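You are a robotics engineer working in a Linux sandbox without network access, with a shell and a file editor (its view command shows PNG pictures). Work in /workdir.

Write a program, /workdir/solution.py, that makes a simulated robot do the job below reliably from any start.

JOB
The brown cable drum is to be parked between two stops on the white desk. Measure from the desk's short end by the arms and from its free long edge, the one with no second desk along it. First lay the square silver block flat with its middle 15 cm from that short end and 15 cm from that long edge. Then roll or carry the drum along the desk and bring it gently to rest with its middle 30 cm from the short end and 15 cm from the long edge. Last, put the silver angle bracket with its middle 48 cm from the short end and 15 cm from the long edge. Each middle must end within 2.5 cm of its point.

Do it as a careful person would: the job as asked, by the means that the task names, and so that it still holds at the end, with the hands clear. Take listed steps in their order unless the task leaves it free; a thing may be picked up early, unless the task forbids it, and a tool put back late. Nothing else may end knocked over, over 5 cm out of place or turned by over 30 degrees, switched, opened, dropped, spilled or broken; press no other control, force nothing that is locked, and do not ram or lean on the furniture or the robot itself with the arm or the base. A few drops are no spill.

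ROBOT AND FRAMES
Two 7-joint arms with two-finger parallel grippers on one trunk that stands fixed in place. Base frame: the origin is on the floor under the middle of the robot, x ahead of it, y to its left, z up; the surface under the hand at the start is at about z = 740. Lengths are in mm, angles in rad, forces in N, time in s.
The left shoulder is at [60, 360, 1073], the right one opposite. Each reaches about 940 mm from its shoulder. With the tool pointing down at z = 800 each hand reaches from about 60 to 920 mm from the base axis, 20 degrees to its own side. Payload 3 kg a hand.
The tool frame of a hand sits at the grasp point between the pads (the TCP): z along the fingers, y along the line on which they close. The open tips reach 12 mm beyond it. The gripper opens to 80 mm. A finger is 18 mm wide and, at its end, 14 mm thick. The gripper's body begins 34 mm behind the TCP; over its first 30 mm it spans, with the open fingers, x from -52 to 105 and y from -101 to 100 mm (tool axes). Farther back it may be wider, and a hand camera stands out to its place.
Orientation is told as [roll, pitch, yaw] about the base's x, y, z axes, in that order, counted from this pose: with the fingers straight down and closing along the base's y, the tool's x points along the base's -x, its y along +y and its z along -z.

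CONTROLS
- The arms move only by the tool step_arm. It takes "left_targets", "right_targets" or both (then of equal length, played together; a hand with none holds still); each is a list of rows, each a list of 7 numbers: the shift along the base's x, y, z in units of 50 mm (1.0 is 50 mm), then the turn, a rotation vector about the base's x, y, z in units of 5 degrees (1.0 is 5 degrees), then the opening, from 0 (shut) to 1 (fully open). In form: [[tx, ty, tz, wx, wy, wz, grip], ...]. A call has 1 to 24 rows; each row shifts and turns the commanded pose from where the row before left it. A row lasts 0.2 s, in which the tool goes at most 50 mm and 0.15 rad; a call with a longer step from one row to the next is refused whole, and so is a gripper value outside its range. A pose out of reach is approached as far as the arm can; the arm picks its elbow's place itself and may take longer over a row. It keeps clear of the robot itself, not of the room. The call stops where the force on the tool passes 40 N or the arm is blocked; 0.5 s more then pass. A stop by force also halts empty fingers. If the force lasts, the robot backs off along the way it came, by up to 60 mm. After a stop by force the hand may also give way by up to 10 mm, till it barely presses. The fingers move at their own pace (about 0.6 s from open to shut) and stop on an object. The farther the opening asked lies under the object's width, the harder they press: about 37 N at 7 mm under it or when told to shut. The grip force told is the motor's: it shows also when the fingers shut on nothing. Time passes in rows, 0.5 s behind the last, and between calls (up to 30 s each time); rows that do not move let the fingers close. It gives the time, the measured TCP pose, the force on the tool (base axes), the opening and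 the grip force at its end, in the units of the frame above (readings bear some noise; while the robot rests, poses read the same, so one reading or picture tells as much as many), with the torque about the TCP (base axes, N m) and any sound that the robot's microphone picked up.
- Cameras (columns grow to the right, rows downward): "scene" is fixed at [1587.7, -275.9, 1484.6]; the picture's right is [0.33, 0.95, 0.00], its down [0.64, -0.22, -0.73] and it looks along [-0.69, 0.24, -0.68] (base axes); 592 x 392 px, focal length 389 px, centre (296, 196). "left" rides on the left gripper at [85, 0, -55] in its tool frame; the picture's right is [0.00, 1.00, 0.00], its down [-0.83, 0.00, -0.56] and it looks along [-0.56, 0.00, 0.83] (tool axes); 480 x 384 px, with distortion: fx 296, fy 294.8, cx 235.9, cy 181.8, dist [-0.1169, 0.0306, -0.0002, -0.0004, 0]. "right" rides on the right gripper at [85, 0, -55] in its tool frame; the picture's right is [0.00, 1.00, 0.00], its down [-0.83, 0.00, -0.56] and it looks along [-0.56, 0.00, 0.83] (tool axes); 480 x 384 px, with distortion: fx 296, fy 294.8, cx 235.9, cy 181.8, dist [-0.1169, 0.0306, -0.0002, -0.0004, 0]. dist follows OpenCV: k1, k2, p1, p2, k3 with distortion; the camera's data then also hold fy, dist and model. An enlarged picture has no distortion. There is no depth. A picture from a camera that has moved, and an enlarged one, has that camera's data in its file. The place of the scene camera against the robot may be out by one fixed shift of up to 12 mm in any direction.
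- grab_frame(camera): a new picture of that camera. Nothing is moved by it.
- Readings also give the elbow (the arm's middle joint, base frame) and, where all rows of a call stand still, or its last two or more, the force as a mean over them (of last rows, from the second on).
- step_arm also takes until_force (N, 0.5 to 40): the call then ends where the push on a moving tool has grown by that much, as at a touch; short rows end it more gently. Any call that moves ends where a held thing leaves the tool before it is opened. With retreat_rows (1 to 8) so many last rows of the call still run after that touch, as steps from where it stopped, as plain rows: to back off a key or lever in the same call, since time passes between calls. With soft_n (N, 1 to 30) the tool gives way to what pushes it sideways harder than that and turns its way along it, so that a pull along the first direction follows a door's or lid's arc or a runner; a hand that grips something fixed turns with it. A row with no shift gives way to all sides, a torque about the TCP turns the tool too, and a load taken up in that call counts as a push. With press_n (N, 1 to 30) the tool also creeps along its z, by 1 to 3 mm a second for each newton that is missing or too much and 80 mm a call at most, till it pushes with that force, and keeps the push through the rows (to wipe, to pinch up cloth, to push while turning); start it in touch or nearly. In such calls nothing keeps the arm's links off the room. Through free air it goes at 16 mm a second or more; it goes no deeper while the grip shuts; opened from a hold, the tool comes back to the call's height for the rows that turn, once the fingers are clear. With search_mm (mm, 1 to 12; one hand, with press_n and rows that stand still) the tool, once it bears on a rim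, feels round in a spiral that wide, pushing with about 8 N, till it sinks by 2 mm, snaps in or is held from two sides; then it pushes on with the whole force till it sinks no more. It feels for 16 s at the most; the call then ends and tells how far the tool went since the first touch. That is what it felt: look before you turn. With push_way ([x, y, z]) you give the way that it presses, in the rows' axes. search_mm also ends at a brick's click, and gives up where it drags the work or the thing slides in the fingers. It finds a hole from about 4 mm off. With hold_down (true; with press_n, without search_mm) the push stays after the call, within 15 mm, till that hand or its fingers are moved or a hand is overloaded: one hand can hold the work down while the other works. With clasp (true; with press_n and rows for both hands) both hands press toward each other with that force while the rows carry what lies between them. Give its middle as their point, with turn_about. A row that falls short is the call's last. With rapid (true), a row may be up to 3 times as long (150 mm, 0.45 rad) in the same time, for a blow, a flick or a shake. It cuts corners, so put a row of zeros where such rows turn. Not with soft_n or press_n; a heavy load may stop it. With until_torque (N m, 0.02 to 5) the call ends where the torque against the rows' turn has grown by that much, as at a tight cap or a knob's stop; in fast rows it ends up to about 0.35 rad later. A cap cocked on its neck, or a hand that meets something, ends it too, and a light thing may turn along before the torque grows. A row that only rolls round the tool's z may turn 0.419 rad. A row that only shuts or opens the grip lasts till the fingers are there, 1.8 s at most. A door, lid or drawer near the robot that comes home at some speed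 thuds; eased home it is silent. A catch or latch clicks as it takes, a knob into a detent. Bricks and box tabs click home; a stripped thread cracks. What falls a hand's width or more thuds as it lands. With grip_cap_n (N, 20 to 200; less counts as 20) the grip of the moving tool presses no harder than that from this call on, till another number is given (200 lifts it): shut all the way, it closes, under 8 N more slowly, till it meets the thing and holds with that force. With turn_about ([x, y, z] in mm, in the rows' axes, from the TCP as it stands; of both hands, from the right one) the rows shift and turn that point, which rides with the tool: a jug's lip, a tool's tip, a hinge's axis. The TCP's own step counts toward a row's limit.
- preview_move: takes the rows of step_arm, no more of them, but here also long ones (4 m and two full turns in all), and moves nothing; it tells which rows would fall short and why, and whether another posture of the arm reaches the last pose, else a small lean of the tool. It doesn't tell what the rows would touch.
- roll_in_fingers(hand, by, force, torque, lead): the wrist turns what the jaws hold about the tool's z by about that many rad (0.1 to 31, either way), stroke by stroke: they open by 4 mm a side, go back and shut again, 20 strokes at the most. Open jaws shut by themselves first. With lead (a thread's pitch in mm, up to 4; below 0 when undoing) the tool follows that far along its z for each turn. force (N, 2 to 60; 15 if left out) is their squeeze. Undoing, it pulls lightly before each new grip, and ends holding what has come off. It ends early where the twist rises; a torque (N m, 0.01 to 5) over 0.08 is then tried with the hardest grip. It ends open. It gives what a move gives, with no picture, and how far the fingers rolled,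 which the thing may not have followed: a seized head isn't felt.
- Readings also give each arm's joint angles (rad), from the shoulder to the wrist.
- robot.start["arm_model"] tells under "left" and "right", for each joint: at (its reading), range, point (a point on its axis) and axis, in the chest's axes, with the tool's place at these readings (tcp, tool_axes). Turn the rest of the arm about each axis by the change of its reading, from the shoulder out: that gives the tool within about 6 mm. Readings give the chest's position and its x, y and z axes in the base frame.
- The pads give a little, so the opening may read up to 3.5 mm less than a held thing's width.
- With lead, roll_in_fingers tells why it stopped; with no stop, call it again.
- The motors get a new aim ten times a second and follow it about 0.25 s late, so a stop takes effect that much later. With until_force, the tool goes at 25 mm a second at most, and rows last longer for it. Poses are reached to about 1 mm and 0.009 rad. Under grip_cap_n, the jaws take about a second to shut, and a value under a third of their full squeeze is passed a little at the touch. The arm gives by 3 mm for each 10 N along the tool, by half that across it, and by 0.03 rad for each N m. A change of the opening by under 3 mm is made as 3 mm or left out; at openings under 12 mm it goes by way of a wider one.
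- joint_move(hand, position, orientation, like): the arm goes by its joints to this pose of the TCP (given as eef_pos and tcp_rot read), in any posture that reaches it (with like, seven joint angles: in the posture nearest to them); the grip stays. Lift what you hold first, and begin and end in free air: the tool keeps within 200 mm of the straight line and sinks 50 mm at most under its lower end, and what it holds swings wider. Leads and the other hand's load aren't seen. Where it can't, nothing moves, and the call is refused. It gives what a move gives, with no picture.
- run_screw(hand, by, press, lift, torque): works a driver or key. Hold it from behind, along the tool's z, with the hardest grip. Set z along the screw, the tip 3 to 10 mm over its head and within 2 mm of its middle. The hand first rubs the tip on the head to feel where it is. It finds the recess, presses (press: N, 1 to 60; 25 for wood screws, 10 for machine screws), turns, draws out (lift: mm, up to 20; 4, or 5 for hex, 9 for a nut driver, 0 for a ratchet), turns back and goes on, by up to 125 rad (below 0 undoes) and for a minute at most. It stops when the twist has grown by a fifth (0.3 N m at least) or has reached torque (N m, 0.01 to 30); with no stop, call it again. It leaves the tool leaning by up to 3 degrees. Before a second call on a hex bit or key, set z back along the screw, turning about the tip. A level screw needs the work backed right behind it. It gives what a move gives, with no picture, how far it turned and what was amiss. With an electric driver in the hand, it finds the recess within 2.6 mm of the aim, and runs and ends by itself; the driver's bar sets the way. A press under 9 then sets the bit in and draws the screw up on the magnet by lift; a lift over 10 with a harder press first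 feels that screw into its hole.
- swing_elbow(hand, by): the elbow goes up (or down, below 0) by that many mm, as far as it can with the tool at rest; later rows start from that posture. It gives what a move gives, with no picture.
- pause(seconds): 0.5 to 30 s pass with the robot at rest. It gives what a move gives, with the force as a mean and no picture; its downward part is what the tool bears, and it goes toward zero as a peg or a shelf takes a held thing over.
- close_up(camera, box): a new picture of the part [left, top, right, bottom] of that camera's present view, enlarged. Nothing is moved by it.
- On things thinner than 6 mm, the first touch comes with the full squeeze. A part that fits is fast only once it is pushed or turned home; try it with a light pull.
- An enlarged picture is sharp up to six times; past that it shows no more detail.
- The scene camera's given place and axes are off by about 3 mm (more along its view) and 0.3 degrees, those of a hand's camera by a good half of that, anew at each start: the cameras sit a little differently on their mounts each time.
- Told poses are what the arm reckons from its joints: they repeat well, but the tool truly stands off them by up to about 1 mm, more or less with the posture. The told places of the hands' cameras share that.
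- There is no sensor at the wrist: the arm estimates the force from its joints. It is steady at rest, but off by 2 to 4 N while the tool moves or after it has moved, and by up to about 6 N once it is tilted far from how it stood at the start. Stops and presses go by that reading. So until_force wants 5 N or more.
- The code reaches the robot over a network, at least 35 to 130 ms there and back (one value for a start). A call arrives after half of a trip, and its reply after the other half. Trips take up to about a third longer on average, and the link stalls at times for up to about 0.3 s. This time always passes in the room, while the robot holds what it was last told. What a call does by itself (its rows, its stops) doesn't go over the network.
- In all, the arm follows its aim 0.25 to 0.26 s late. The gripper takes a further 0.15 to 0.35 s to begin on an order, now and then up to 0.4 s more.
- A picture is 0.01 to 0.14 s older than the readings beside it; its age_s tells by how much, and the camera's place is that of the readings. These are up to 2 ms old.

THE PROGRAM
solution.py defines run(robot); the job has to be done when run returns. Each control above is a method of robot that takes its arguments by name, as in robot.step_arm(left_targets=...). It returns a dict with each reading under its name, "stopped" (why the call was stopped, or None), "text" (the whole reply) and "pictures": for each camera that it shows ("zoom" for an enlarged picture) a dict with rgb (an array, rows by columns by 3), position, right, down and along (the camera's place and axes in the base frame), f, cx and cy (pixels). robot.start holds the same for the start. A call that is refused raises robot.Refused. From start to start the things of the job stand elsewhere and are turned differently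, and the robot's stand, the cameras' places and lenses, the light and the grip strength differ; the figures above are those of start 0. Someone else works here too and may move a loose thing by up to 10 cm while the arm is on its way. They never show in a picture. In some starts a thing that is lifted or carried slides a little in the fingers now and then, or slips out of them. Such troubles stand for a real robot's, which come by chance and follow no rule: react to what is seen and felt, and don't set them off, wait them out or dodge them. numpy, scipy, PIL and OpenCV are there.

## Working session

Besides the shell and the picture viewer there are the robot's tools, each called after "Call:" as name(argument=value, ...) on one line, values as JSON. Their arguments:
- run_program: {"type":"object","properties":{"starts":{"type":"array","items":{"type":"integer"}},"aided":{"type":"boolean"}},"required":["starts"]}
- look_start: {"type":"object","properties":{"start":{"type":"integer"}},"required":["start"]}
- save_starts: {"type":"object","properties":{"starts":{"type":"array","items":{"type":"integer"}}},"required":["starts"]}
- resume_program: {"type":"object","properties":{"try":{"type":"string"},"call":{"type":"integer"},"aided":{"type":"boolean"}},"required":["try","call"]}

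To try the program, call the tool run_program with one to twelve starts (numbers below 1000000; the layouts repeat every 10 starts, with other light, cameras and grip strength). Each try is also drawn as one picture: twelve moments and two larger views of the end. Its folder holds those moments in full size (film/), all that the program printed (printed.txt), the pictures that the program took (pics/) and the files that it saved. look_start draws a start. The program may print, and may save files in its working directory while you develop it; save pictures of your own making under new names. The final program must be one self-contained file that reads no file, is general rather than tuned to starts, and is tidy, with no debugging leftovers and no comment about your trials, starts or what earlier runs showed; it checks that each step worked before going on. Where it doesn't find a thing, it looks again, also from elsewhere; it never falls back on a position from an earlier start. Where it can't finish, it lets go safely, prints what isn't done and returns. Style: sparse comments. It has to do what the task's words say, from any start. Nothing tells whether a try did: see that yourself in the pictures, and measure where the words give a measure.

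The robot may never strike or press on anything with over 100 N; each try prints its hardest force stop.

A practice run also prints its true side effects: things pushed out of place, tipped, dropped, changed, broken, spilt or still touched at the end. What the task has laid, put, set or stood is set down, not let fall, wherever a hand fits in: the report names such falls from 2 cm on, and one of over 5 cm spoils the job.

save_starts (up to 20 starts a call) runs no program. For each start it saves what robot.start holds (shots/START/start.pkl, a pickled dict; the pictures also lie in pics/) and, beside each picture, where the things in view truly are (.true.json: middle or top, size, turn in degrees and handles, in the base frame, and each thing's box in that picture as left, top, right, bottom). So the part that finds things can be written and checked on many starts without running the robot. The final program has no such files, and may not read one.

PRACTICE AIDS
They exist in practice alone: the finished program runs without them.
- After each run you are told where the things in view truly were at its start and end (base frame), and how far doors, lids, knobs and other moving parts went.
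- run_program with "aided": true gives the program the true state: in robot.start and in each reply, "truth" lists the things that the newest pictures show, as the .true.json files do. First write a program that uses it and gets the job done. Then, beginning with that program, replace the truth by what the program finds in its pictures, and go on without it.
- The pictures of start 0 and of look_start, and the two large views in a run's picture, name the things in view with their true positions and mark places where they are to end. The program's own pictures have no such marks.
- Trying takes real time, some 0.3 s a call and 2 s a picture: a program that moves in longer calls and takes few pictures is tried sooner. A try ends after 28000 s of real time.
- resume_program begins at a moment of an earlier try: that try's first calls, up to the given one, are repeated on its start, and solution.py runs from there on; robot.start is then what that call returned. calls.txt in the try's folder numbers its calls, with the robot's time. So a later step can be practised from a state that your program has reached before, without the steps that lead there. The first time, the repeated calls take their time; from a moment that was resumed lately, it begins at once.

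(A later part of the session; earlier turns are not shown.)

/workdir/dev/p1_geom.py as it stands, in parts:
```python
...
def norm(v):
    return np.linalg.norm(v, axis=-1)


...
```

```bash
cd /workdir && sed -n 860,1290p solution.py
```

```text
            for hand, path in paths.items():
                poses = np.transpose([np.interp(shares * marks[hand][-1], marks[hand], part) for part in path.T])
                targets[hand + "_targets"] = rows_through(poses, self.openings[hand])
            self.reading = self.robot.step_arm(**targets, **stops)
            if self.reading["stopped"]:
                break
        return self.reading["stopped"]

    def move(self, paths, speed=BRISK):
        stopped = self.follow(paths, speed)
        if stopped:
            raise Trouble(f"a move was stopped ({stopped})")
        for hand, path in paths.items():
            self.raise_elbow(hand)
            if travel(self.pose(hand), path[-1]) > 15:
                raise Trouble(f"the {hand} hand fell short of its aim")

    def raise_elbow(self, hand):
        """Turning the hand carries the elbow sideways, but the clearances count on its being up."""
        if self.reading[hand + "_elbow"][2] < self.arms[hand].posture(self.pose(hand))[0][2] - 12:
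            self.reading = self.robot.swing_elbow(hand=hand, by=300)

    def unwind(self, arm):
        """Bring a twisted upper arm back to its usual posture, well above the desk."""
        if abs(self.joints(arm.hand)[2]) > 1.0:
            pose = self.pose(arm.hand)
            high = arm.drawn_in(raised(pose, max(CRUISE_Z + 80 - pose[2], 10)))
            self.move({arm.hand: [high]})
            swing, lean, twist, elbow, _, bend, roll = self.joints(arm.hand)
            self.reading = self.robot.joint_move(
                hand=arm.hand, position=high[:3].tolist(), orientation=wrap(high[3:]).tolist(),
                like=[swing + twist, lean * float(np.cos(twist)), 0, elbow, 0, bend, roll])
            self.move({arm.hand: [pose]})

    def grip(self, hand, opening):
        self.openings[hand] = opening
        self.reading = self.robot.step_arm(**{hand + "_targets": [[0, 0, 0, 0, 0, 0, opening / 80]] * 4})

    def wait(self, seconds):
        self.reading = self.robot.pause(seconds=seconds)

    def cruise(self, goals):
        """Take empty hands up clear of the drum and across to these poses."""
        for hand in goals:
            if self.pose(hand)[2] < CRUISE_Z - 10:
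                self.move({hand: between(self.pose(hand), self.arms[hand].above(self.pose(hand)), 2)})
        paths = {hand: self.arms[hand].drawn_in(between(self.pose(hand), goal, 12))[1:]
                 for hand, goal in goals.items() if travel(self.pose(hand), goal) > 5}
        if paths:
            self.move(paths)

    def spread(self, pose):
        self.cruise({hand: for_hand(pose, arm) for hand, arm in self.arms.items()})

    def send(self, arm, pose):
        """Bring one hand to a pose at cruising height, once the other is out of its way."""
        self.cruise({hand: for_hand(PARK, other) for hand, other in self.arms.items() if other is not arm})
        self.cruise({arm.hand: pose})
        self.unwind(arm)

    def camera(self, name, pose=None):
        """The camera as it stands now, or as it would with its hand at a pose."""
        camera = Camera(self.robot.start["pictures"][name])
        if name in HANDS:
            first, pose = self.first_poses[name], self.pose(name) if pose is None else pose
            camera.eye = from_tool(pose, to_tool(first, camera.eye[None]))[0]
            camera.axes = camera.axes @ tool_axes(first) @ tool_axes(pose).T
        return camera

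    def fingers(self, hand, pose):
        return [from_tool(pose, box_corners(box)) for box in finger_boxes(self.width(hand))]

    def covers(self, camera):
        """The parts of the robot that may be in a camera's way."""
        covers = []
        for hand, arm in self.arms.items():
            pose = self.pose(hand)
            covers += self.fingers(hand, pose)
            if hand != camera:
                covers.append(from_tool(pose, 1.1 * HAND_SKIN))
                covers += [middle + radius * CUBE for middle, radius in zip(*arm.links(pose))]
        return covers

    def look(self, name, covers=(), around=None, radius=0):
        """A new view; enlarged, if a ball round a point fills only a part of the picture."""
        camera = self.camera(name)
        share = 1 if around is None else max(2 * radius * camera.px_per_mm(around) / camera.size[1], 1 / 6)
        if share > 0.8:
            picture = self.robot.grab_frame(camera=name)["pictures"][name]
        else:
            half = share * camera.size / 2
            middle = np.clip(camera.project(around), half, camera.size - half)
            box = np.r_[middle - half, middle + half].round().astype(int).tolist()
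            picture = self.robot.close_up(camera=name, box=box)["pictures"]["zoom"]
        return View(picture, self.covers(name) + list(covers))


# ---------------------------------------------------------------- the job

OUTLOOKS = [  # of the left hand; the first two are always used, the rest while something is missing
    (430, 300, DESK_Z + 440, 0, 0.44, 0),
    (600, 250, DESK_Z + 410, 0, 0.1, 0),
    (720, 330, DESK_Z + 330, 0, 0.1, -0.9),
    (520, 300, DESK_Z + 440, 0, 0.2, 0.7),
    (420, 200, DESK_Z + 380, 0, 0.6, -0.3),
]
SMALL_PARTS = ("block", "bracket")
RIM = 5.0  # the measures count from the flat top, a little inside the desk's outline
RECOGNISED, STILL_THERE = 0.62, 0.42  # least fit scores for a new place and for the known one
STRIDES = {"block": 250, "drum": 110, "bracket": 250}  # way between two checks of the hold
WELL_LAID, LEFT_ALONE = 10.0, 19.0  # a thing is laid again if farther off at first, or later
MOST_ROUNDS, MOST_SETBACKS = 80, 15  # in all; since the last thing was laid


class Job:
    def __init__(self, robot):
        self.rig = Rig(robot)
        self.desk, self.desk_measured = None, False
        self.things, self.clutter = {}, []
        self.due, self.laid, self.setbacks = list(GOALS), dict.fromkeys(GOALS, 0), 0
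        self.handling, self.drum_stirred = None, False

    def goal(self, name):
        return self.desk.point(np.add(GOALS[name], RIM))

    def miss(self, name):
        return norm(self.things[name].xy - self.goal(name)) if name in self.things else np.inf

    def open_steps(self):
        order = list(GOALS)
        settled = [self.laid[name] > 1 or any(self.laid[later] for later in order[i + 1:])
                   for i, name in enumerate(order)]
        return [name for name, calm in zip(order, settled) if self.miss(name) > (LEFT_ALONE if calm else WELL_LAID)]

    # -- seeing

    def screens(self, camera, points):
        """The drum, if it stands between the camera and these points."""
        drum = self.things.get("drum")
        if drum and drum.distance(points.mean(0)) > 0 and drum.distance(between(points, camera.eye, 40)).min() < 4:
            return [drum.skin()]
        return []

    def sees(self, name, thing):
        camera, points = self.rig.camera(name), thing.skin()
        shown = camera.share_shown(points, self.rig.covers(name) + self.screens(camera, points))
        in_range = 2.2 * thing.shape.radius < norm(camera.eye - thing.middle) < 750
        return in_range and shown > (0.65 if thing.shape is DRUM else 0.85)

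    def view_of(self, name, thing):
        screens = self.screens(self.rig.camera(name), thing.skin())
        return self.rig.look(name, screens, thing.middle, thing.shape.radius + 45)

    def viewpoints(self, points):
        """Poses high over the desk that show the points from different sides, the nearest first."""
        options, target, taken = [], points.mean(0), []
        settings = grid((CRUISE_Z + 20, CRUISE_Z + 120), (-0.15, 0.2), np.radians(range(-135, 136, 45)))
        for arm, (z, pitch, yaw) in itertools.product(self.rig.arms.values(), settings):
            pose = np.array([0, 0, z, 0, pitch, yaw])
            camera = self.rig.camera(arm.hand, pose)
            pose[:2] = (target - camera.on_plane(camera.size * (0.5, 0.38), target[2]))[:2]
            if arm.room(pose) > 10:
                options.append((travel(self.rig.pose(arm.hand), pose), arm, pose))
        for _, arm, pose in sorted(options, key=lambda option: option[0]):
            camera = self.rig.camera(arm.hand, pose)
            covers = self.rig.fingers(arm.hand, pose) + self.screens(camera, points)
            if all(norm(camera.eye - eye) > 120 for eye in taken) and camera.share_shown(points, covers) > 0.95:
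                taken.append(camera.eye)
                yield arm, pose

    def close_views(self, thing, moves):
        """Views of a thing: first from where the hands are, then from up to `moves` other places."""
        views = [self.view_of(hand, thing) for hand in HANDS if self.sees(hand, thing)]
        if views:
            yield views
        for arm, pose in itertools.islice(self.viewpoints(thing.skin()), moves):
            self.rig.send(arm, pose)
            yield [self.view_of(arm.hand, thing)]

    def refit(self, name, views):
        known = self.things[name]
        fit = fit_shape(views, known.shape, known.xy, known.shape.search_reach)
        found = fit.score > (STILL_THERE if fit.stands_as(known) else RECOGNISED)
        if found:
            self.things[name] = fit
        return found

    def confirm(self, name):
        if not any(self.refit(name, views) for views in self.close_views(self.things[name], 2)):
            raise Trouble(f"the {name} is not where it was expected")

    def undisturbed(self, hand, names):
        """Check on those of these things that the hand's camera has in view; False if one has shifted."""
        before = dict(self.things)
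        for name in names:
            if self.sees(hand, before[name]) and not self.refit(name, [self.view_of(hand, before[name])]):
                raise Trouble(f"the {name} is no longer where it was")
        return all(self.things[name].stands_as(before[name]) for name in names)

    def identify(self, xy, moves):
        """Fit the small parts to a spot on the desk; keeps the best place seen for each."""
        before = dict(self.things)
        for views in self.close_views(Thing(OTHER, *xy), moves):
            fits = {name: fit_shape(views, SHAPES[name], xy, 40) for name in SMALL_PARTS}
            for name, fit in fits.items():
                rival = max(other.score for other in fits.values() if norm(other.xy - fit.xy) < 28)
                if rival == fit.score > (self.things[name].score if name in self.things else RECOGNISED):
                    self.things[name] = fit
            if len(self.things) > len(before):
                return

    def take_stock(self, views, scene):
        drums = [drum for drum in (find_drum(view, self.desk) for view in views + [scene]) if drum]
        if "drum" not in self.things and drums:
            drum = max(drums, key=lambda fit: fit.score)
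            for closer in self.close_views(drum, 2):
                fit = fit_shape(closer, DRUM, drum.xy, 105)
                if fit.score > RECOGNISED:
                    self.things["drum"] = fit
                    break
        spots = find_spots(views + [scene], self.desk, self.things.get("drum"))

        def gap(xy):
            return min([thing.distance(np.r_[xy, DESK_Z + 10]) for thing in self.things.values()], default=np.inf)

        for xy, best, _ in spots:
            if best > 45 and gap(xy) > 10:
                self.identify(xy, 0)
        for xy, _, _ in sorted(spots, key=lambda spot: gap(spot[0]) < 10):
            if not all(name in self.things for name in SMALL_PARTS):
                self.identify(xy, 2)
        self.clutter = [Thing(OTHER, *xy) for xy, _, mean in spots if mean > 50 and gap(xy) > 40]

    def measure_desk(self, views):
        """Take both edges anew from above the corner."""
        edges = self.desk.point([(0, 0), (120, 0), (240, 0), (0, 120), (0, 240), (240, 240)])
        for arm, pose in self.viewpoints(np.c_[edges, np.full(len(edges), DESK_Z)]):
            if self.desk.holds(self.rig.camera(arm.hand, pose).eye[:2], 20):
                self.rig.send(arm, pose)
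                desk = refine_desk(self.desk, views + [self.rig.look(arm.hand)])
                if desk:
                    self.desk, self.desk_measured = desk, True
                    return
        self.desk = None
        raise Trouble("the desk's corner could not be measured")

    def survey(self):
        """Look over the desk from more and more places until all three things are found."""
        self.things, views = {}, []
        for pose in OUTLOOKS:
            self.rig.spread(pose)
            views += [self.rig.look(hand) for hand in HANDS]
            if len(views) > 2:
                scene = self.rig.look("scene")
                self.desk = self.desk or find_desk(views, scene)
                if self.desk:
                    self.take_stock(views[-4:], scene)
            if len(self.things) == len(GOALS):
                break
        if not self.desk:
            raise Trouble("the white desk was not found")
        if not self.desk_measured:
            self.measure_desk(views)

    # -- deciding

    def plan(self, things, name, xy):
        obstacles = [thing for other, thing in things.items() if other != name] + self.clutter
        return plan_transfer(list(self.rig.arms.values()), things[name], xy, obstacles, self.desk)

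    def plan_steps(self, things, names):
        """Transfers for as many of the steps as can be done in order."""
        plans = []
        for name in names:
            plan = self.plan(things, name, self.goal(name))
            if not plan:
                break
            plans.append(plan)
            things = {**things, name: plan.target}
        return plans

    def next_move(self, names):
        """The next step's transfer or, if a step is blocked, one that makes way for it."""
        plans = self.plan_steps(self.things, names)
        if len(plans) < len(names):
            blocked = names[len(plans)]
            places = np.array([self.things[blocked].xy, self.goal(blocked)])
            movers = [name for name in self.things if norm(self.things[name].xy - places).min() < 260]
            movers.sort(key=lambda name: (name not in names, name == "drum"))
            for name, distance, way in itertools.product(movers, (90, 170, 260), np.arange(8) * np.pi / 4):
                xy = self.things[name].xy + distance * heading(self.desk.yaw + way)
                spare = self.desk.holds(xy, SHAPES[name].radius + 30) and norm(xy - self.goal(name)) > 3 * TOLERANCE
                aside = spare and self.plan(self.things, name, xy)
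                if aside and len(self.plan_steps({**self.things, name: aside.target}, names)) > len(plans):
                    return name, aside
        if not plans:
            raise Trouble(f"there is no safe way to bring the {names[0]} to its point")
        return names[0], plans[0]

    # -- acting

    def line_up(self, name, plan):
        """Bring the open hand just over the thing; returns the pose to grip it in, or None if things have moved."""
        rig, hand, ready = self.rig, plan.arm.hand, backed_off(plan.pick, APPROACH)
        rig.openings[hand] = plan.grip.opening
        rig.send(plan.arm, plan.arm.above(ready * (1, 1, 1, 0, 0, 1)))
        if not self.undisturbed(hand, list(self.things)):
            return None
        rig.move({hand: [plan.arm.above(ready), ready]})
        if not self.undisturbed(hand, [name]):
            return None
        thing = self.things[name]
        turn = thing.turn_from(plan.source)
        pick = plan.pick + (0, 0, 0, 0, 0, turn)
        pick[:3] = thing.foot + turned(plan.pick[:3] - plan.source.foot, turn)
        rig.move({hand: [backed_off(pick, APPROACH)]}, GENTLE)
        return pick

    def check_hold(self, name, plan, patch=None):
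        """Feel that the thing is in the fingers, and see that the drum still covers its patch of the picture."""
        rig, hand = self.rig, plan.arm.hand
        if not plan.grip.widths[0] < rig.width(hand) < plan.grip.widths[1]:
            raise Trouble(f"the {name} is not in the fingers")
        if patch is not None and np.sum(rig.look(hand).brown(0.1) & patch) < 0.7 * patch.sum():
            raise Trouble(f"the {name} has slid in the fingers")

    def lower(self, plan):
        """Lower the load till the desk bears it; an early touch has to be felt twice."""
        rig, hand = self.rig, plan.arm.hand
        for _ in range(4):
            before = rig.pose(hand)
            rig.follow({hand: [raised(before, plan.place[2] - 12 - before[2])]}, CREEP, until_force=6)
            if not plan.place[2] + 3 < rig.pose(hand)[2] < before[2] - 2:
                break

    def steady_drum(self, hand, pick):
        """Rest the fingertips on the rims, so that the drum settles and does not roll when next let go."""
        rest = np.r_[pick[:2], DESK_Z + DRUM.height + 9.5, pick[3:]]
        self.rig.openings[hand] = 2 * DRUM.half_width - 18
        self.rig.move({hand: [raised(rest, 13)]}, CREEP)
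        self.rig.follow({hand: [rest]}, CREEP / 3, until_force=20)
        self.rig.move({hand: [backed_off(pick, APPROACH)]}, CREEP)
        self.rig.wait(1)
        self.drum_stirred = False

    def let_go(self):
        """Set down what the hand may hold, open it and draw it back."""
        rig, plan, self.handling = self.rig, self.handling, None
        if plan:
            hand = plan.arm.hand
            if rig.openings[hand] == 0 and rig.width(hand) > plan.grip.widths[0]:
                self.lower(plan)
                rig.grip(hand, plan.grip.opening)
            rig.follow({hand: [backed_off(rig.pose(hand), APPROACH)]}, GENTLE)
            if rig.openings[hand] == 0:
                rig.grip(hand, plan.grip.opening)

    def take(self, name, plan, pick):
        rig, hand = self.rig, plan.arm.hand
        self.handling = plan
        rig.follow({hand: [pick]}, GENTLE, until_force=10)
        if travel(rig.pose(hand), pick) > 6:
            raise Trouble(f"the fingers did not get round the {name}")
        rig.grip(hand, 0)
        self.check_hold(name, plan)

    def carry(self, name, plan, pick):
        patch = self.rig.look(plan.arm.hand).brown(0.16) if name == "drum" else None
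        for start, end in itertools.pairwise((pick, raised(pick, LIFT)) + plan.route[1:]):
            for stop in between(start, end, int(travel(start, end) / STRIDES[name]) + 2)[1:]:
                self.rig.move({plan.arm.hand: [stop]}, GENTLE)
                self.check_hold(name, plan, patch)

    def carry_out(self, name, plan):
        pick = self.line_up(name, plan)
        if pick is None:
            return
        if name == "drum" and self.drum_stirred and not pick[3:5].any():
            self.steady_drum(plan.arm.hand, pick)
            self.confirm(name)
            return
        self.drum_stirred |= name == "drum"
        self.take(name, plan, pick)
        self.carry(name, plan, pick)
        self.let_go()
        if name == "drum":
            self.rig.wait(2)
        self.things[name] = plan.target
        self.confirm(name)
        if self.miss(name) < TOLERANCE:
            self.laid[name], self.setbacks = self.laid[name] + 1, 0
        print(f"The {name} stands {self.miss(name):.0f} mm from its point.")

    def advance(self):
        """Do the next thing that is due; nothing stays due once all are seen to be in their places."""
        self.let_go()
        steps = self.open_steps()
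        if steps and steps[0] not in self.things:
            self.survey()
        if not self.open_steps():
            for name in reversed(GOALS):
                self.confirm(name)
        self.due = self.open_steps()
        if self.due and self.due[0] not in self.things:
            raise Trouble(f"the {self.due[0]} was not found")
        if self.due:
            self.carry_out(*self.next_move(list(itertools.takewhile(self.things.__contains__, self.due))))


def run(robot):
    job, failures = Job(robot), (Trouble, robot.Refused)
    for _ in range(MOST_ROUNDS):
        try:
            job.advance()
        except failures as trouble:
            print(f"Looking again: {trouble}.")
            job.things, job.setbacks = {}, job.setbacks + 1
        if not job.due or job.setbacks >= MOST_SETBACKS:
            break
    try:
        job.let_go()
        job.rig.spread(PARK)
    except failures as trouble:
        print(f"The hands could not be parked: {trouble}.")
    print("Not done: " + ", ".join(job.due) if job.due else "Done.")
```

Call:
run_program(starts=[200,201,202,203,204,205,206,207,208,209,210,211], aided=false)

```text
start 200: the program ran to its end; ended at 196 s after 143 calls; force stops 0; side effects: none; picture: runs/022_start200/film.png
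truly, at the start (base frame, mm): motor mount block middle [622.0, -146.0, 748.0], turned -13.0 degrees; white desk top [900.0, 100.0, 740.0], turned 90.0 degrees; cable drum middle [707.0, 99.0, 838.0], turned 90.0 degrees; angle bracket middle [649.0, 286.0, 765.0], turned 135.0 degrees
truly, at the end (base frame, mm): motor mount block middle [696.0, -235.0, 748.0], turned -1.0 degrees; white desk top [900.0, 100.0, 740.0], turned 90.0 degrees; cable drum middle [694.0, -87.0, 838.0], turned 90.0 degrees; angle bracket middle [694.0, 96.0, 765.0], turned 90.0 degrees
Looking again: a move was stopped (stopped in row 11 (right hand): the held thing left the tool; the commanded pose is now the measured one).
The block stands 1 mm from its point.
Looking again: the drum has slid in the fingers.
The drum stands 3 mm from its point.
The bracket stands 1 mm from its point.
Done.

start 201: the program ran to its end; ended at 210 s after 143 calls; force stops 0; side effects: none; picture: runs/022_start201/film.png
truly, at the start (base frame, mm): motor mount block middle [693.0, -136.0, 748.0], turned -47.0 degrees; white desk top [900.0, 0.0, 740.0], turned 90.0 degrees; cable drum middle [725.0, 66.0, 838.0], turned 90.0 degrees; angle bracket middle [670.0, 335.0, 765.0], turned -46.0 degrees
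truly, at the end (base frame, mm): motor mount block middle [695.0, -336.0, 748.0], turned -89.0 degrees; white desk top [900.0, 0.0, 740.0], turned 90.0 degrees; cable drum middle [693.0, -182.0, 838.0], turned 91.0 degrees; angle bracket middle [692.0, -7.0, 765.0], turned -90.0 degrees
The block stands 2 mm from its point.
Looking again: the drum has slid in the fingers.
Looking again: the drum has slid in the fingers.
The drum stands 1 mm from its point.
The bracket stands 4 mm from its point.
Done.

start 202: the program ran to its end; ended at 155 s after 92 calls; force stops 0; side effects: none; picture: runs/022_start202/film.png
truly, at the start (base frame, mm): motor mount block middle [571.0, 15.0, 748.0], turned 46.0 degrees; white desk top [700.0, -250.0, 740.0], turned 0.0 degrees; cable drum middle [617.0, -363.0, 838.0], turned 0.0 degrees; angle bracket middle [861.0, -183.0, 765.0], turned -62.0 degrees; nylon gear middle [383.0, -300.0, 747.0], turned 0.0 degrees
truly, at the end (base frame, mm): motor mount block middle [364.0, -46.0, 748.0], turned 90.0 degrees; white desk top [700.0, -250.0, 740.0], turned 0.0 degrees; cable drum middle [512.0, -46.0, 838.0], turned 0.0 degrees; angle bracket middle [693.0, -41.0, 765.0], turned 53.0 degrees; nylon gear middle [383.0, -300.0, 747.0], turned 0.0 degrees
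The block stands 1 mm from its point.
The drum stands 2 mm from its point.
The bracket stands 3 mm from its point.
Done.

start 203: the program ran to its end; ended at 130 s after 76 calls; force stops 0; side effects: none; picture: runs/022_start203/film.png
truly, at the start (base frame, mm): motor mount block middle [598.0, 86.0, 748.0], turned 60.0 degrees; white desk top [900.0, 0.0, 740.0], turned 90.0 degrees; cable drum middle [845.0, 146.0, 838.0], turned 90.0 degrees; angle bracket middle [690.0, 242.0, 765.0], turned 159.0 degrees
truly, at the end (base frame, mm): motor mount block middle [697.0, -335.0, 748.0], turned 90.0 degrees; white desk top [900.0, 0.0, 740.0], turned 90.0 degrees; cable drum middle [696.0, -188.0, 838.0], turned 90.0 degrees; angle bracket middle [696.0, -8.0, 765.0], turned 90.0 degrees
The block stands 1 mm from its point.
The drum stands 4 mm from its point.
The bracket stands 0 mm from its point.
Done.

start 204: the program ran to its end; ended at 191 s after 110 calls; force stops 0; side effects: none; picture: runs/022_start204/film.png
truly, at the start (base frame, mm): motor mount block middle [456.0, -18.0, 748.0], turned -159.0 degrees; white desk top [700.0, -200.0, 740.0], turned 0.0 degrees; cable drum middle [642.0, -28.0, 838.0], turned 0.0 degrees; angle bracket middle [779.0, 115.0, 765.0], turned 62.0 degrees; nylon gear middle [450.0, -185.0, 747.0], turned 0.0 degrees
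truly, at the end (base frame, mm): motor mount block middle [363.0, 6.0, 748.0], turned 180.0 degrees; white desk top [700.0, -200.0, 740.0], turned 0.0 degrees; cable drum middle [512.0, 2.0, 838.0], turned 0.0 degrees; angle bracket middle [693.0, 3.0, 765.0], turned 180.0 degrees
Looking again: the block is no longer where it was.
The block stands 2 mm from its point.
The drum stands 1 mm from its point.
The bracket stands 1 mm from its point.
Done.

start 205: the program ran to its end; ended at 137 s after 84 calls; force stops 0; side effects: none; picture: runs/022_start205/film.png
truly, at the start (base frame, mm): motor mount block middle [663.0, 18.0, 748.0], turned 129.0 degrees; white desk top [950.0, -50.0, 740.0], turned 90.0 degrees; cable drum middle [748.0, 18.0, 838.0], turned 90.0 degrees; angle bracket middle [698.0, 339.0, 765.0], turned -71.0 degrees
truly, at the end (base frame, mm): motor mount block middle [743.0, -388.0, 748.0], turned 89.0 degrees; white desk top [950.0, -50.0, 740.0], turned 90.0 degrees; cable drum middle [743.0, -230.0, 838.0], turned 90.0 degrees; angle bracket middle [744.0, -58.0, 765.0], turned -90.0 degrees
The block stands 1 mm from its point.
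The drum stands 3 mm from its point.
The bracket stands 0 mm from its point.
Done.

start 206: the program ran to its end; ended at 199 s after 127 calls; force stops 0; side effects: none; picture: runs/022_start206/film.png
truly, at the start (base frame, mm): motor mount block middle [802.0, -78.0, 748.0], turned -56.0 degrees; white desk top [900.0, 0.0, 740.0], turned 90.0 degrees; cable drum middle [853.0, 101.0, 838.0], turned 90.0 degrees; angle bracket middle [747.0, 328.0, 765.0], turned -35.0 degrees
truly, at the end (base frame, mm): motor mount block middle [691.0, -337.0, 748.0], turned -89.0 degrees; white desk top [900.0, 0.0, 740.0], turned 90.0 degrees; cable drum middle [692.0, -183.0, 840.0], turned 91.0 degrees; angle bracket middle [693.0, -8.0, 765.0], turned -90.0 degrees
The block stands 1 mm from its point.
The drum stands 13 mm from its point.
The drum stands 5 mm from its point.
The bracket stands 4 mm from its point.
Done.

start 207: the program ran to its end; ended at 115 s after 74 calls; force stops 0; side effects: none; picture: runs/022_start207/film.png
truly, at the start (base frame, mm): motor mount block middle [688.0, -245.0, 748.0], turned 67.0 degrees; white desk top [900.0, 0.0, 740.0], turned 90.0 degrees; cable drum middle [779.0, -78.0, 838.0], turned 90.0 degrees; angle bracket middle [743.0, 400.0, 765.0], turned -51.0 degrees
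truly, at the end (base frame, mm): motor mount block middle [696.0, -338.0, 748.0], turned 92.0 degrees; white desk top [900.0, 0.0, 740.0], turned 90.0 degrees; cable drum middle [694.0, -189.0, 838.0], turned 90.0 degrees; angle bracket middle [693.0, -8.0, 765.0], turned -90.0 degrees
The block stands 2 mm from its point.
The drum stands 1 mm from its point.
The bracket stands 1 mm from its point.
Done.

start 208: the program ran to its end; ended at 154 s after 86 calls; force stops 0; side effects: none; picture: runs/022_start208/film.png
truly, at the start (base frame, mm): motor mount block middle [539.0, -56.0, 748.0], turned -100.0 degrees; white desk top [700.0, -200.0, 740.0], turned 0.0 degrees; cable drum middle [750.0, -64.0, 838.0], turned 0.0 degrees; angle bracket middle [756.0, 20.0, 765.0], turned 126.0 degrees; nylon gear middle [360.0, -250.0, 747.0], turned 0.0 degrees
truly, at the end (base frame, mm): motor mount block middle [362.0, 3.0, 748.0], turned -91.0 degrees; white desk top [700.0, -200.0, 740.0], turned 0.0 degrees; cable drum middle [517.0, 2.0, 838.0], turned -1.0 degrees; angle bracket middle [697.0, 4.0, 765.0], turned 30.0 degrees
The block stands 1 mm from its point.
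The drum stands 2 mm from its point.
The bracket stands 2 mm from its point.
Done.

start 209: the program ran to its end; ended at 151 s after 101 calls; force stops 0; side effects: none; picture: runs/022_start209/film.png
truly, at the start (base frame, mm): motor mount block middle [580.0, -188.0, 748.0], turned -170.0 degrees; white desk top [700.0, -150.0, 740.0], turned 0.0 degrees; cable drum middle [828.0, -380.0, 838.0], turned 0.0 degrees; angle bracket middle [650.0, -109.0, 765.0], turned 64.0 degrees; nylon gear middle [450.0, -338.0, 747.0], turned 0.0 degrees
truly, at the end (base frame, mm): motor mount block middle [364.0, 57.0, 748.0], turned -180.0 degrees; white desk top [700.0, -150.0, 740.0], turned 0.0 degrees; cable drum middle [512.0, 56.0, 838.0], turned 0.0 degrees; angle bracket middle [695.0, 57.0, 765.0], turned 60.0 degrees; nylon gear middle [450.0, -338.0, 747.0], turned 0.0 degrees
Looking again: the block is no longer where it was.
The block stands 3 mm from its point.
The drum stands 1 mm from its point.
The bracket stands 1 mm from its point.
Done.

start 210: the program ran to its end; ended at 138 s after 90 calls; force stops 0; side effects: none; picture: runs/022_start210/film.png
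truly, at the start (base frame, mm): motor mount block middle [622.0, -146.0, 748.0], turned -13.0 degrees; white desk top [900.0, 100.0, 740.0], turned 90.0 degrees; cable drum middle [707.0, 99.0, 838.0], turned 90.0 degrees; angle bracket middle [649.0, 286.0, 765.0], turned 135.0 degrees
truly, at the end (base frame, mm): motor mount block middle [694.0, -235.0, 748.0], turned 0.0 degrees; white desk top [900.0, 100.0, 740.0], turned 90.0 degrees; cable drum middle [693.0, -90.0, 838.0], turned 90.0 degrees; angle bracket middle [693.0, 94.0, 765.0], turned 90.0 degrees
Looking again: the block is no longer where it was.
The block stands 1 mm from its point.
The drum stands 6 mm from its point.
The bracket stands 1 mm from its point.
Done.

start 211: the program ran to its end; ended at 121 s after 76 calls; force stops 0; side effects: none; picture: runs/022_start211/film.png
truly, at the start (base frame, mm): motor mount block middle [693.0, -136.0, 748.0], turned -47.0 degrees; white desk top [900.0, 0.0, 740.0], turned 90.0 degrees; cable drum middle [725.0, 66.0, 838.0], turned 90.0 degrees; angle bracket middle [670.0, 335.0, 765.0], turned -46.0 degrees
truly, at the end (base frame, mm): motor mount block middle [691.0, -337.0, 748.0], turned -89.0 degrees; white desk top [900.0, 0.0, 740.0], turned 90.0 degrees; cable drum middle [691.0, -185.0, 838.0], turned 90.0 degrees; angle bracket middle [692.0, -8.0, 765.0], turned -90.0 degrees
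The block stands 1 mm from its point.
The drum stands 2 mm from its point.
The bracket stands 2 mm from its point.
Done.
```

```bash
cd /workdir && ls runs/022_start200 && cat > dev/t_final.py <<'EOF'
import numpy as np
G={0:[(699,-237),(699,-87),(699,93)],5:[(749,-387),(749,-237),(749,-57)],2:[(363,-49),(513,-49),(693,-49)],9:[(363,51),(513,51),(693,51)]}
for l in (1,3,6,7): G[l]=[(699,-337),(699,-187),(699,-7)]
for l in (4,8): G[l]=[(363,1),(513,1),(693,1)]
E={200:[(696,-235),(694,-87),(694,96)],201:[(695,-336),(693,-182),(692,-7)],202:[(364,-46),(512,-46),(693,-41)],203:[(697,-335),(696,-188),(696,-8)],
204:[(363,6),(512,2),(693,3)],205:[(743,-388),(743,-230),(744,-58)],206:[(691,-337),(692,-183),(693,-8)],207:[(696,-338),(694,-189),(693,-8)],
208:[(362,3),(517,2),(697,4)],209:[(364,57),(512,56),(695,57)],210:[(694,-235),(693,-90),(693,94)],211:[(691,-337),(691,-185),(692,-8)]}
for s,e in E.items(): print(s, np.round(np.linalg.norm(np.array(e)-np.array(G[s%10]),axis=1),1))
EOF
python dev/t_final.py
```

```text
calls.txt
film
film.png
pics
printed.txt
solution.py
200 [3.6 5.  5.8]
201 [4.1 7.8 7. ]
202 [3.2 3.2 8. ]
203 [2.8 3.2 3.2]
204 [5.  1.4 2. ]
205 [6.1 9.2 5.1]
206 [8.  8.1 6.1]
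207 [3.2 5.4 6.1]
208 [2.2 4.1 5. ]
209 [6.1 5.1 6.3]
210 [5.4 6.7 6.1]
211 [8.  8.2 7.1]
```

View /workdir/runs/022_start200/film.png

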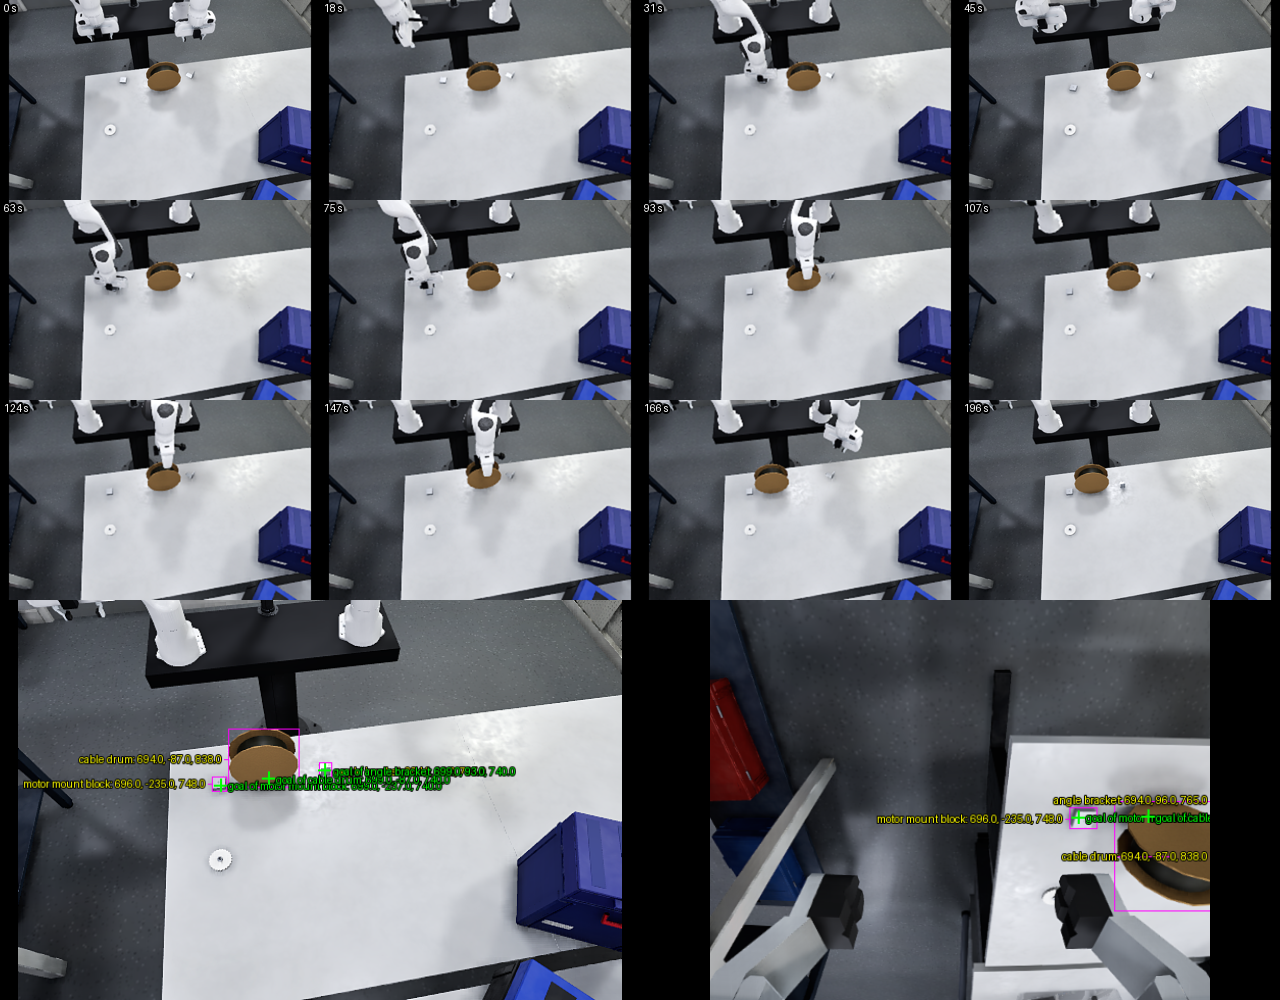

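View /workdir/runs/022_start208/film.png

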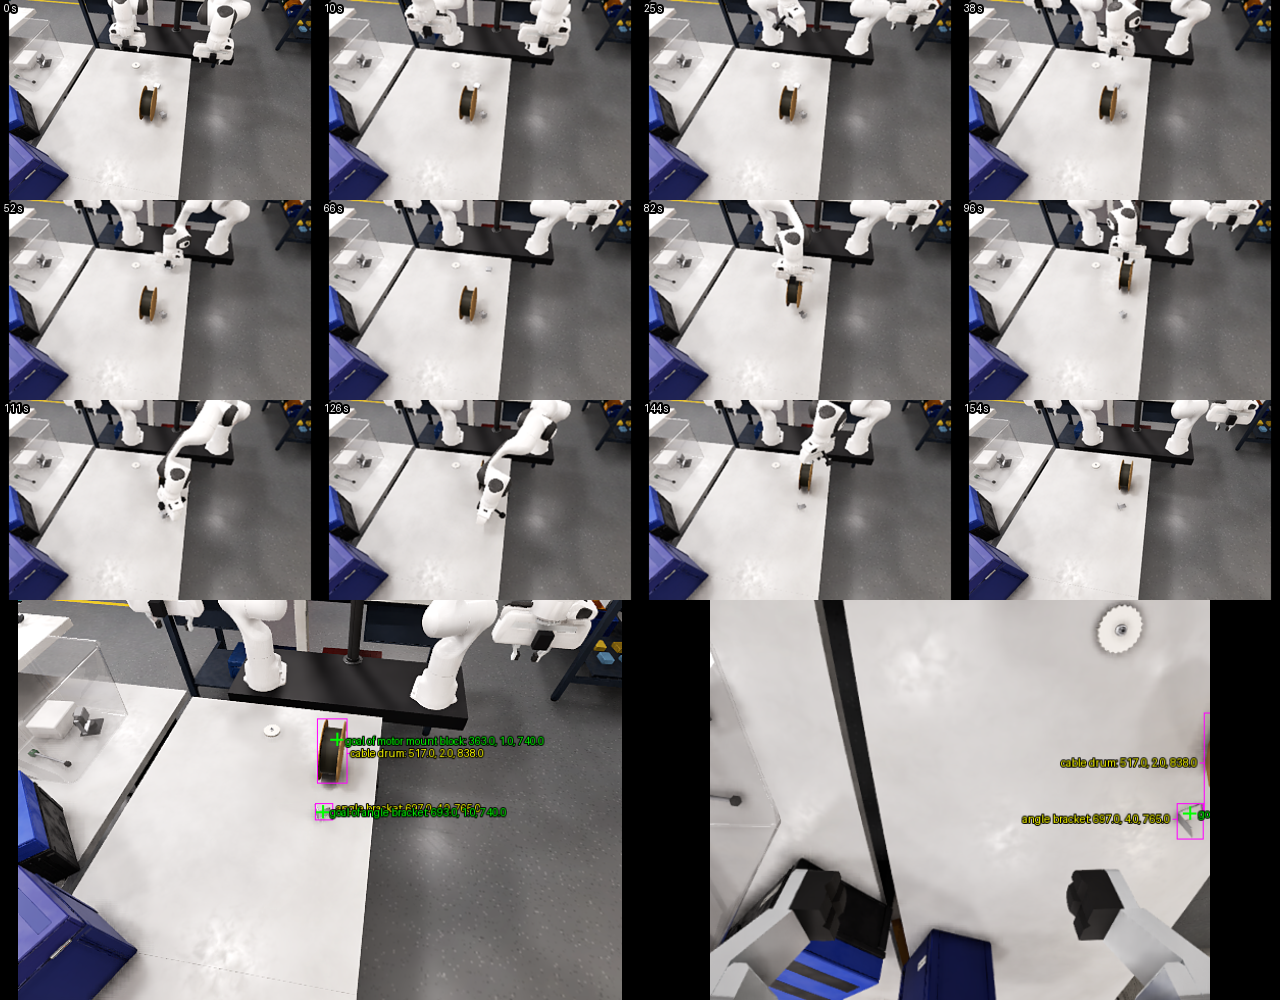

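Call:
run_program(starts=[312,423,534,645,756,867,978,1089,1190,1201,1312,1423], aided=false)

```text
start 312: the program ran to its end; ended at 145 s after 86 calls; force stops 0; side effects: none; picture: runs/023_start312/film.png
truly, at the start (base frame, mm): motor mount block middle [571.0, 15.0, 748.0], turned 46.0 degrees; white desk top [700.0, -250.0, 740.0], turned 0.0 degrees; cable drum middle [617.0, -363.0, 838.0], turned 0.0 degrees; angle bracket middle [861.0, -183.0, 765.0], turned -62.0 degrees; nylon gear middle [383.0, -300.0, 747.0], turned 0.0 degrees
truly, at the end (base frame, mm): motor mount block middle [364.0, -45.0, 748.0], turned 89.0 degrees; white desk top [700.0, -250.0, 740.0], turned 0.0 degrees; cable drum middle [513.0, -45.0, 838.0], turned 0.0 degrees; angle bracket middle [695.0, -45.0, 765.0], turned 59.0 degrees; nylon gear middle [383.0, -300.0, 747.0], turned 0.0 degrees
The block stands 1 mm from its point.
The drum stands 3 mm from its point.
The bracket stands 2 mm from its point.
Done.

start 423: the program ran to its end; ended at 205 s after 137 calls; force stops 0; side effects: none; picture: runs/023_start423/film.png
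truly, at the start (base frame, mm): motor mount block middle [598.0, 86.0, 748.0], turned 60.0 degrees; white desk top [900.0, 0.0, 740.0], turned 90.0 degrees; cable drum middle [845.0, 146.0, 838.0], turned 90.0 degrees; angle bracket middle [690.0, 242.0, 765.0], turned 159.0 degrees
truly, at the end (base frame, mm): motor mount block middle [694.0, -334.0, 748.0], turned 89.0 degrees; white desk top [900.0, 0.0, 740.0], turned 90.0 degrees; cable drum middle [694.0, -184.0, 840.0], turned 90.0 degrees; angle bracket middle [693.0, -4.0, 765.0], turned 90.0 degrees
Looking again: the block is not in the fingers.
Looking again: a move was stopped (stopped in row 7 (right hand): the held thing left the tool; the commanded pose is now the measured one).
The block stands 3 mm from its point.
The drum stands 5 mm from its point.
The bracket stands 1 mm from its point.
Done.

start 534: the program ran to its end; ended at 163 s after 93 calls; force stops 0; side effects: none; picture: runs/023_start534/film.png
truly, at the start (base frame, mm): motor mount block middle [456.0, -18.0, 748.0], turned -159.0 degrees; white desk top [700.0, -200.0, 740.0], turned 0.0 degrees; cable drum middle [642.0, -28.0, 838.0], turned 0.0 degrees; angle bracket middle [779.0, 115.0, 765.0], turned 62.0 degrees; nylon gear middle [450.0, -185.0, 747.0], turned 0.0 degrees
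truly, at the end (base frame, mm): motor mount block middle [364.0, 5.0, 748.0], turned -180.0 degrees; white desk top [700.0, -200.0, 740.0], turned 0.0 degrees; cable drum middle [518.0, 6.0, 838.0], turned 0.0 degrees; angle bracket middle [692.0, 4.0, 765.0], turned 180.0 degrees
The block stands 1 mm from its point.
Looking again: the drum has slid in the fingers.
The bracket stands 1 mm from its point.
Done.

start 645: the program ran to its end; ended at 139 s after 87 calls; force stops 0; side effects: none; picture: runs/023_start645/film.png
truly, at the start (base frame, mm): motor mount block middle [663.0, 18.0, 748.0], turned 129.0 degrees; white desk top [950.0, -50.0, 740.0], turned 90.0 degrees; cable drum middle [748.0, 18.0, 838.0], turned 90.0 degrees; angle bracket middle [698.0, 339.0, 765.0], turned -71.0 degrees
truly, at the end (base frame, mm): motor mount block middle [746.0, -387.0, 748.0], turned 90.0 degrees; white desk top [950.0, -50.0, 740.0], turned 90.0 degrees; cable drum middle [748.0, -240.0, 840.0], turned 90.0 degrees; angle bracket middle [748.0, -58.0, 765.0], turned -90.0 degrees
The block stands 1 mm from its point.
The drum stands 2 mm from its point.
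The bracket stands 1 mm from its point.
Done.

start 756: the program ran to its end; ended at 773 s after 319 calls; force stops 0; side effects: none; picture: runs/023_start756/film.png
truly, at the start (base frame, mm): motor mount block middle [802.0, -78.0, 748.0], turned -56.0 degrees; white desk top [900.0, 0.0, 740.0], turned 90.0 degrees; cable drum middle [853.0, 101.0, 838.0], turned 90.0 degrees; angle bracket middle [747.0, 328.0, 765.0], turned -35.0 degrees
truly, at the end (base frame, mm): motor mount block middle [696.0, -337.0, 748.0], turned -90.0 degrees; white desk top [900.0, 0.0, 740.0], turned 90.0 degrees; cable drum middle [853.0, 101.0, 838.0], turned 90.0 degrees; angle bracket middle [747.0, 328.0, 765.0], turned -35.0 degrees
The block stands 2 mm from its point.
Not done: drum, bracket

start 867: the program ran to its end; ended at 164 s after 114 calls; force stops 0; side effects: none; picture: runs/023_start867/film.png
truly, at the start (base frame, mm): motor mount block middle [688.0, -245.0, 748.0], turned 67.0 degrees; white desk top [900.0, 0.0, 740.0], turned 90.0 degrees; cable drum middle [779.0, -78.0, 838.0], turned 90.0 degrees; angle bracket middle [743.0, 400.0, 765.0], turned -51.0 degrees
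truly, at the end (base frame, mm): motor mount block middle [693.0, -335.0, 748.0], turned 90.0 degrees; white desk top [900.0, 0.0, 740.0], turned 90.0 degrees; cable drum middle [691.0, -184.0, 838.0], turned 90.0 degrees; angle bracket middle [691.0, -7.0, 765.0], turned -89.0 degrees
Looking again: the block is no longer where it was.
Looking again: a move was stopped (stopped in row 11 (right hand): the held thing left the tool; the commanded pose is now the measured one).
The block stands 1 mm from its point.
The drum stands 2 mm from its point.
The bracket stands 1 mm from its point.
Done.

start 978: the program ran to its end; ended at 207 s after 126 calls; force stops 0; side effects: none; picture: runs/023_start978/film.png
truly, at the start (base frame, mm): motor mount block middle [539.0, -56.0, 748.0], turned -100.0 degrees; white desk top [700.0, -200.0, 740.0], turned 0.0 degrees; cable drum middle [750.0, -64.0, 838.0], turned 0.0 degrees; angle bracket middle [756.0, 20.0, 765.0], turned 126.0 degrees; nylon gear middle [360.0, -250.0, 747.0], turned 0.0 degrees
truly, at the end (base frame, mm): motor mount block middle [365.0, 3.0, 748.0], turned -90.0 degrees; white desk top [700.0, -200.0, 740.0], turned 0.0 degrees; cable drum middle [517.0, 5.0, 838.0], turned 0.0 degrees; angle bracket middle [694.0, 2.0, 765.0], turned 30.0 degrees
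The block stands 1 mm from its point.
Looking again: the drum has slid in the fingers.
The drum stands 3 mm from its point.
The bracket stands 2 mm from its point.
Done.

start 1089: the program ran to its end; ended at 157 s after 94 calls; force stops 0; side effects: none; picture: runs/023_start1089/film.png
truly, at the start (base frame, mm): motor mount block middle [580.0, -188.0, 748.0], turned -170.0 degrees; white desk top [700.0, -150.0, 740.0], turned 0.0 degrees; cable drum middle [828.0, -380.0, 838.0], turned 0.0 degrees; angle bracket middle [650.0, -109.0, 765.0], turned 64.0 degrees; nylon gear middle [450.0, -338.0, 747.0], turned 0.0 degrees
truly, at the end (base frame, mm): motor mount block middle [361.0, 52.0, 748.0], turned -180.0 degrees; white desk top [700.0, -150.0, 740.0], turned 0.0 degrees; cable drum middle [516.0, 51.0, 838.0], turned 0.0 degrees; angle bracket middle [694.0, 49.0, 765.0], turned 62.0 degrees; nylon gear middle [450.0, -338.0, 747.0], turned 0.0 degrees
truly, parts that move: blue tool box lid turns from 0 (shut) to 100 (open) degrees: -0 at the start, -0 to -0 on the way, -0 at the end
The block stands 2 mm from its point.
The drum stands 3 mm from its point.
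The bracket stands 3 mm from its point.
Done.

start 1190: the program ran to its end; ended at 109 s after 71 calls; force stops 0; side effects: none; picture: runs/023_start1190/film.png
truly, at the start (base frame, mm): motor mount block middle [622.0, -146.0, 748.0], turned -13.0 degrees; white desk top [900.0, 100.0, 740.0], turned 90.0 degrees; cable drum middle [707.0, 99.0, 838.0], turned 90.0 degrees; angle bracket middle [649.0, 286.0, 765.0], turned 135.0 degrees
truly, at the end (base frame, mm): motor mount block middle [693.0, -236.0, 748.0], turned 0.0 degrees; white desk top [900.0, 100.0, 740.0], turned 90.0 degrees; cable drum middle [692.0, -86.0, 838.0], turned 90.0 degrees; angle bracket middle [692.0, 94.0, 765.0], turned 90.0 degrees
The block stands 1 mm from its point.
The drum stands 1 mm from its point.
The bracket stands 1 mm from its point.
Done.

start 1201: the program ran to its end; ended at 118 s after 75 calls; force stops 0; side effects: none; picture: runs/023_start1201/film.png
truly, at the start (base frame, mm): motor mount block middle [693.0, -136.0, 748.0], turned -47.0 degrees; white desk top [900.0, 0.0, 740.0], turned 90.0 degrees; cable drum middle [725.0, 66.0, 838.0], turned 90.0 degrees; angle bracket middle [670.0, 335.0, 765.0], turned -46.0 degrees
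truly, at the end (base frame, mm): motor mount block middle [692.0, -335.0, 748.0], turned -89.0 degrees; white desk top [900.0, 0.0, 740.0], turned 90.0 degrees; cable drum middle [695.0, -186.0, 838.0], turned 90.0 degrees; angle bracket middle [695.0, -6.0, 765.0], turned -90.0 degrees
The block stands 1 mm from its point.
The drum stands 1 mm from its point.
The bracket stands 2 mm from its point.
Done.

start 1312: the program ran to its end; ended at 147 s after 87 calls; force stops 0; side effects: none; picture: runs/023_start1312/film.png
truly, at the start (base frame, mm): motor mount block middle [571.0, 15.0, 748.0], turned 46.0 degrees; white desk top [700.0, -250.0, 740.0], turned 0.0 degrees; cable drum middle [617.0, -363.0, 838.0], turned 0.0 degrees; angle bracket middle [861.0, -183.0, 765.0], turned -62.0 degrees; nylon gear middle [383.0, -300.0, 747.0], turned 0.0 degrees
truly, at the end (base frame, mm): motor mount block middle [364.0, -42.0, 748.0], turned 91.0 degrees; white desk top [700.0, -250.0, 740.0], turned 0.0 degrees; cable drum middle [520.0, -43.0, 838.0], turned -1.0 degrees; angle bracket middle [694.0, -44.0, 765.0], turned 60.0 degrees; nylon gear middle [383.0, -300.0, 747.0], turned 0.0 degrees
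The block stands 0 mm from its point.
The drum stands 2 mm from its point.
The bracket stands 3 mm from its point.
Done.

start 1423: the program ran to its end; ended at 131 s after 82 calls; force stops 0; side effects: none; picture: runs/023_start1423/film.png
truly, at the start (base frame, mm): motor mount block middle [598.0, 86.0, 748.0], turned 60.0 degrees; white desk top [900.0, 0.0, 740.0], turned 90.0 degrees; cable drum middle [845.0, 146.0, 838.0], turned 90.0 degrees; angle bracket middle [690.0, 242.0, 765.0], turned 159.0 degrees
truly, at the end (base frame, mm): motor mount block middle [698.0, -334.0, 748.0], turned 90.0 degrees; white desk top [900.0, 0.0, 740.0], turned 90.0 degrees; cable drum middle [692.0, -179.0, 840.0], turned 90.0 degrees; angle bracket middle [695.0, -5.0, 765.0], turned 90.0 degrees
The block stands 2 mm from its point.
The drum stands 6 mm from its point.
The bracket stands 4 mm from its point.
Done.
```

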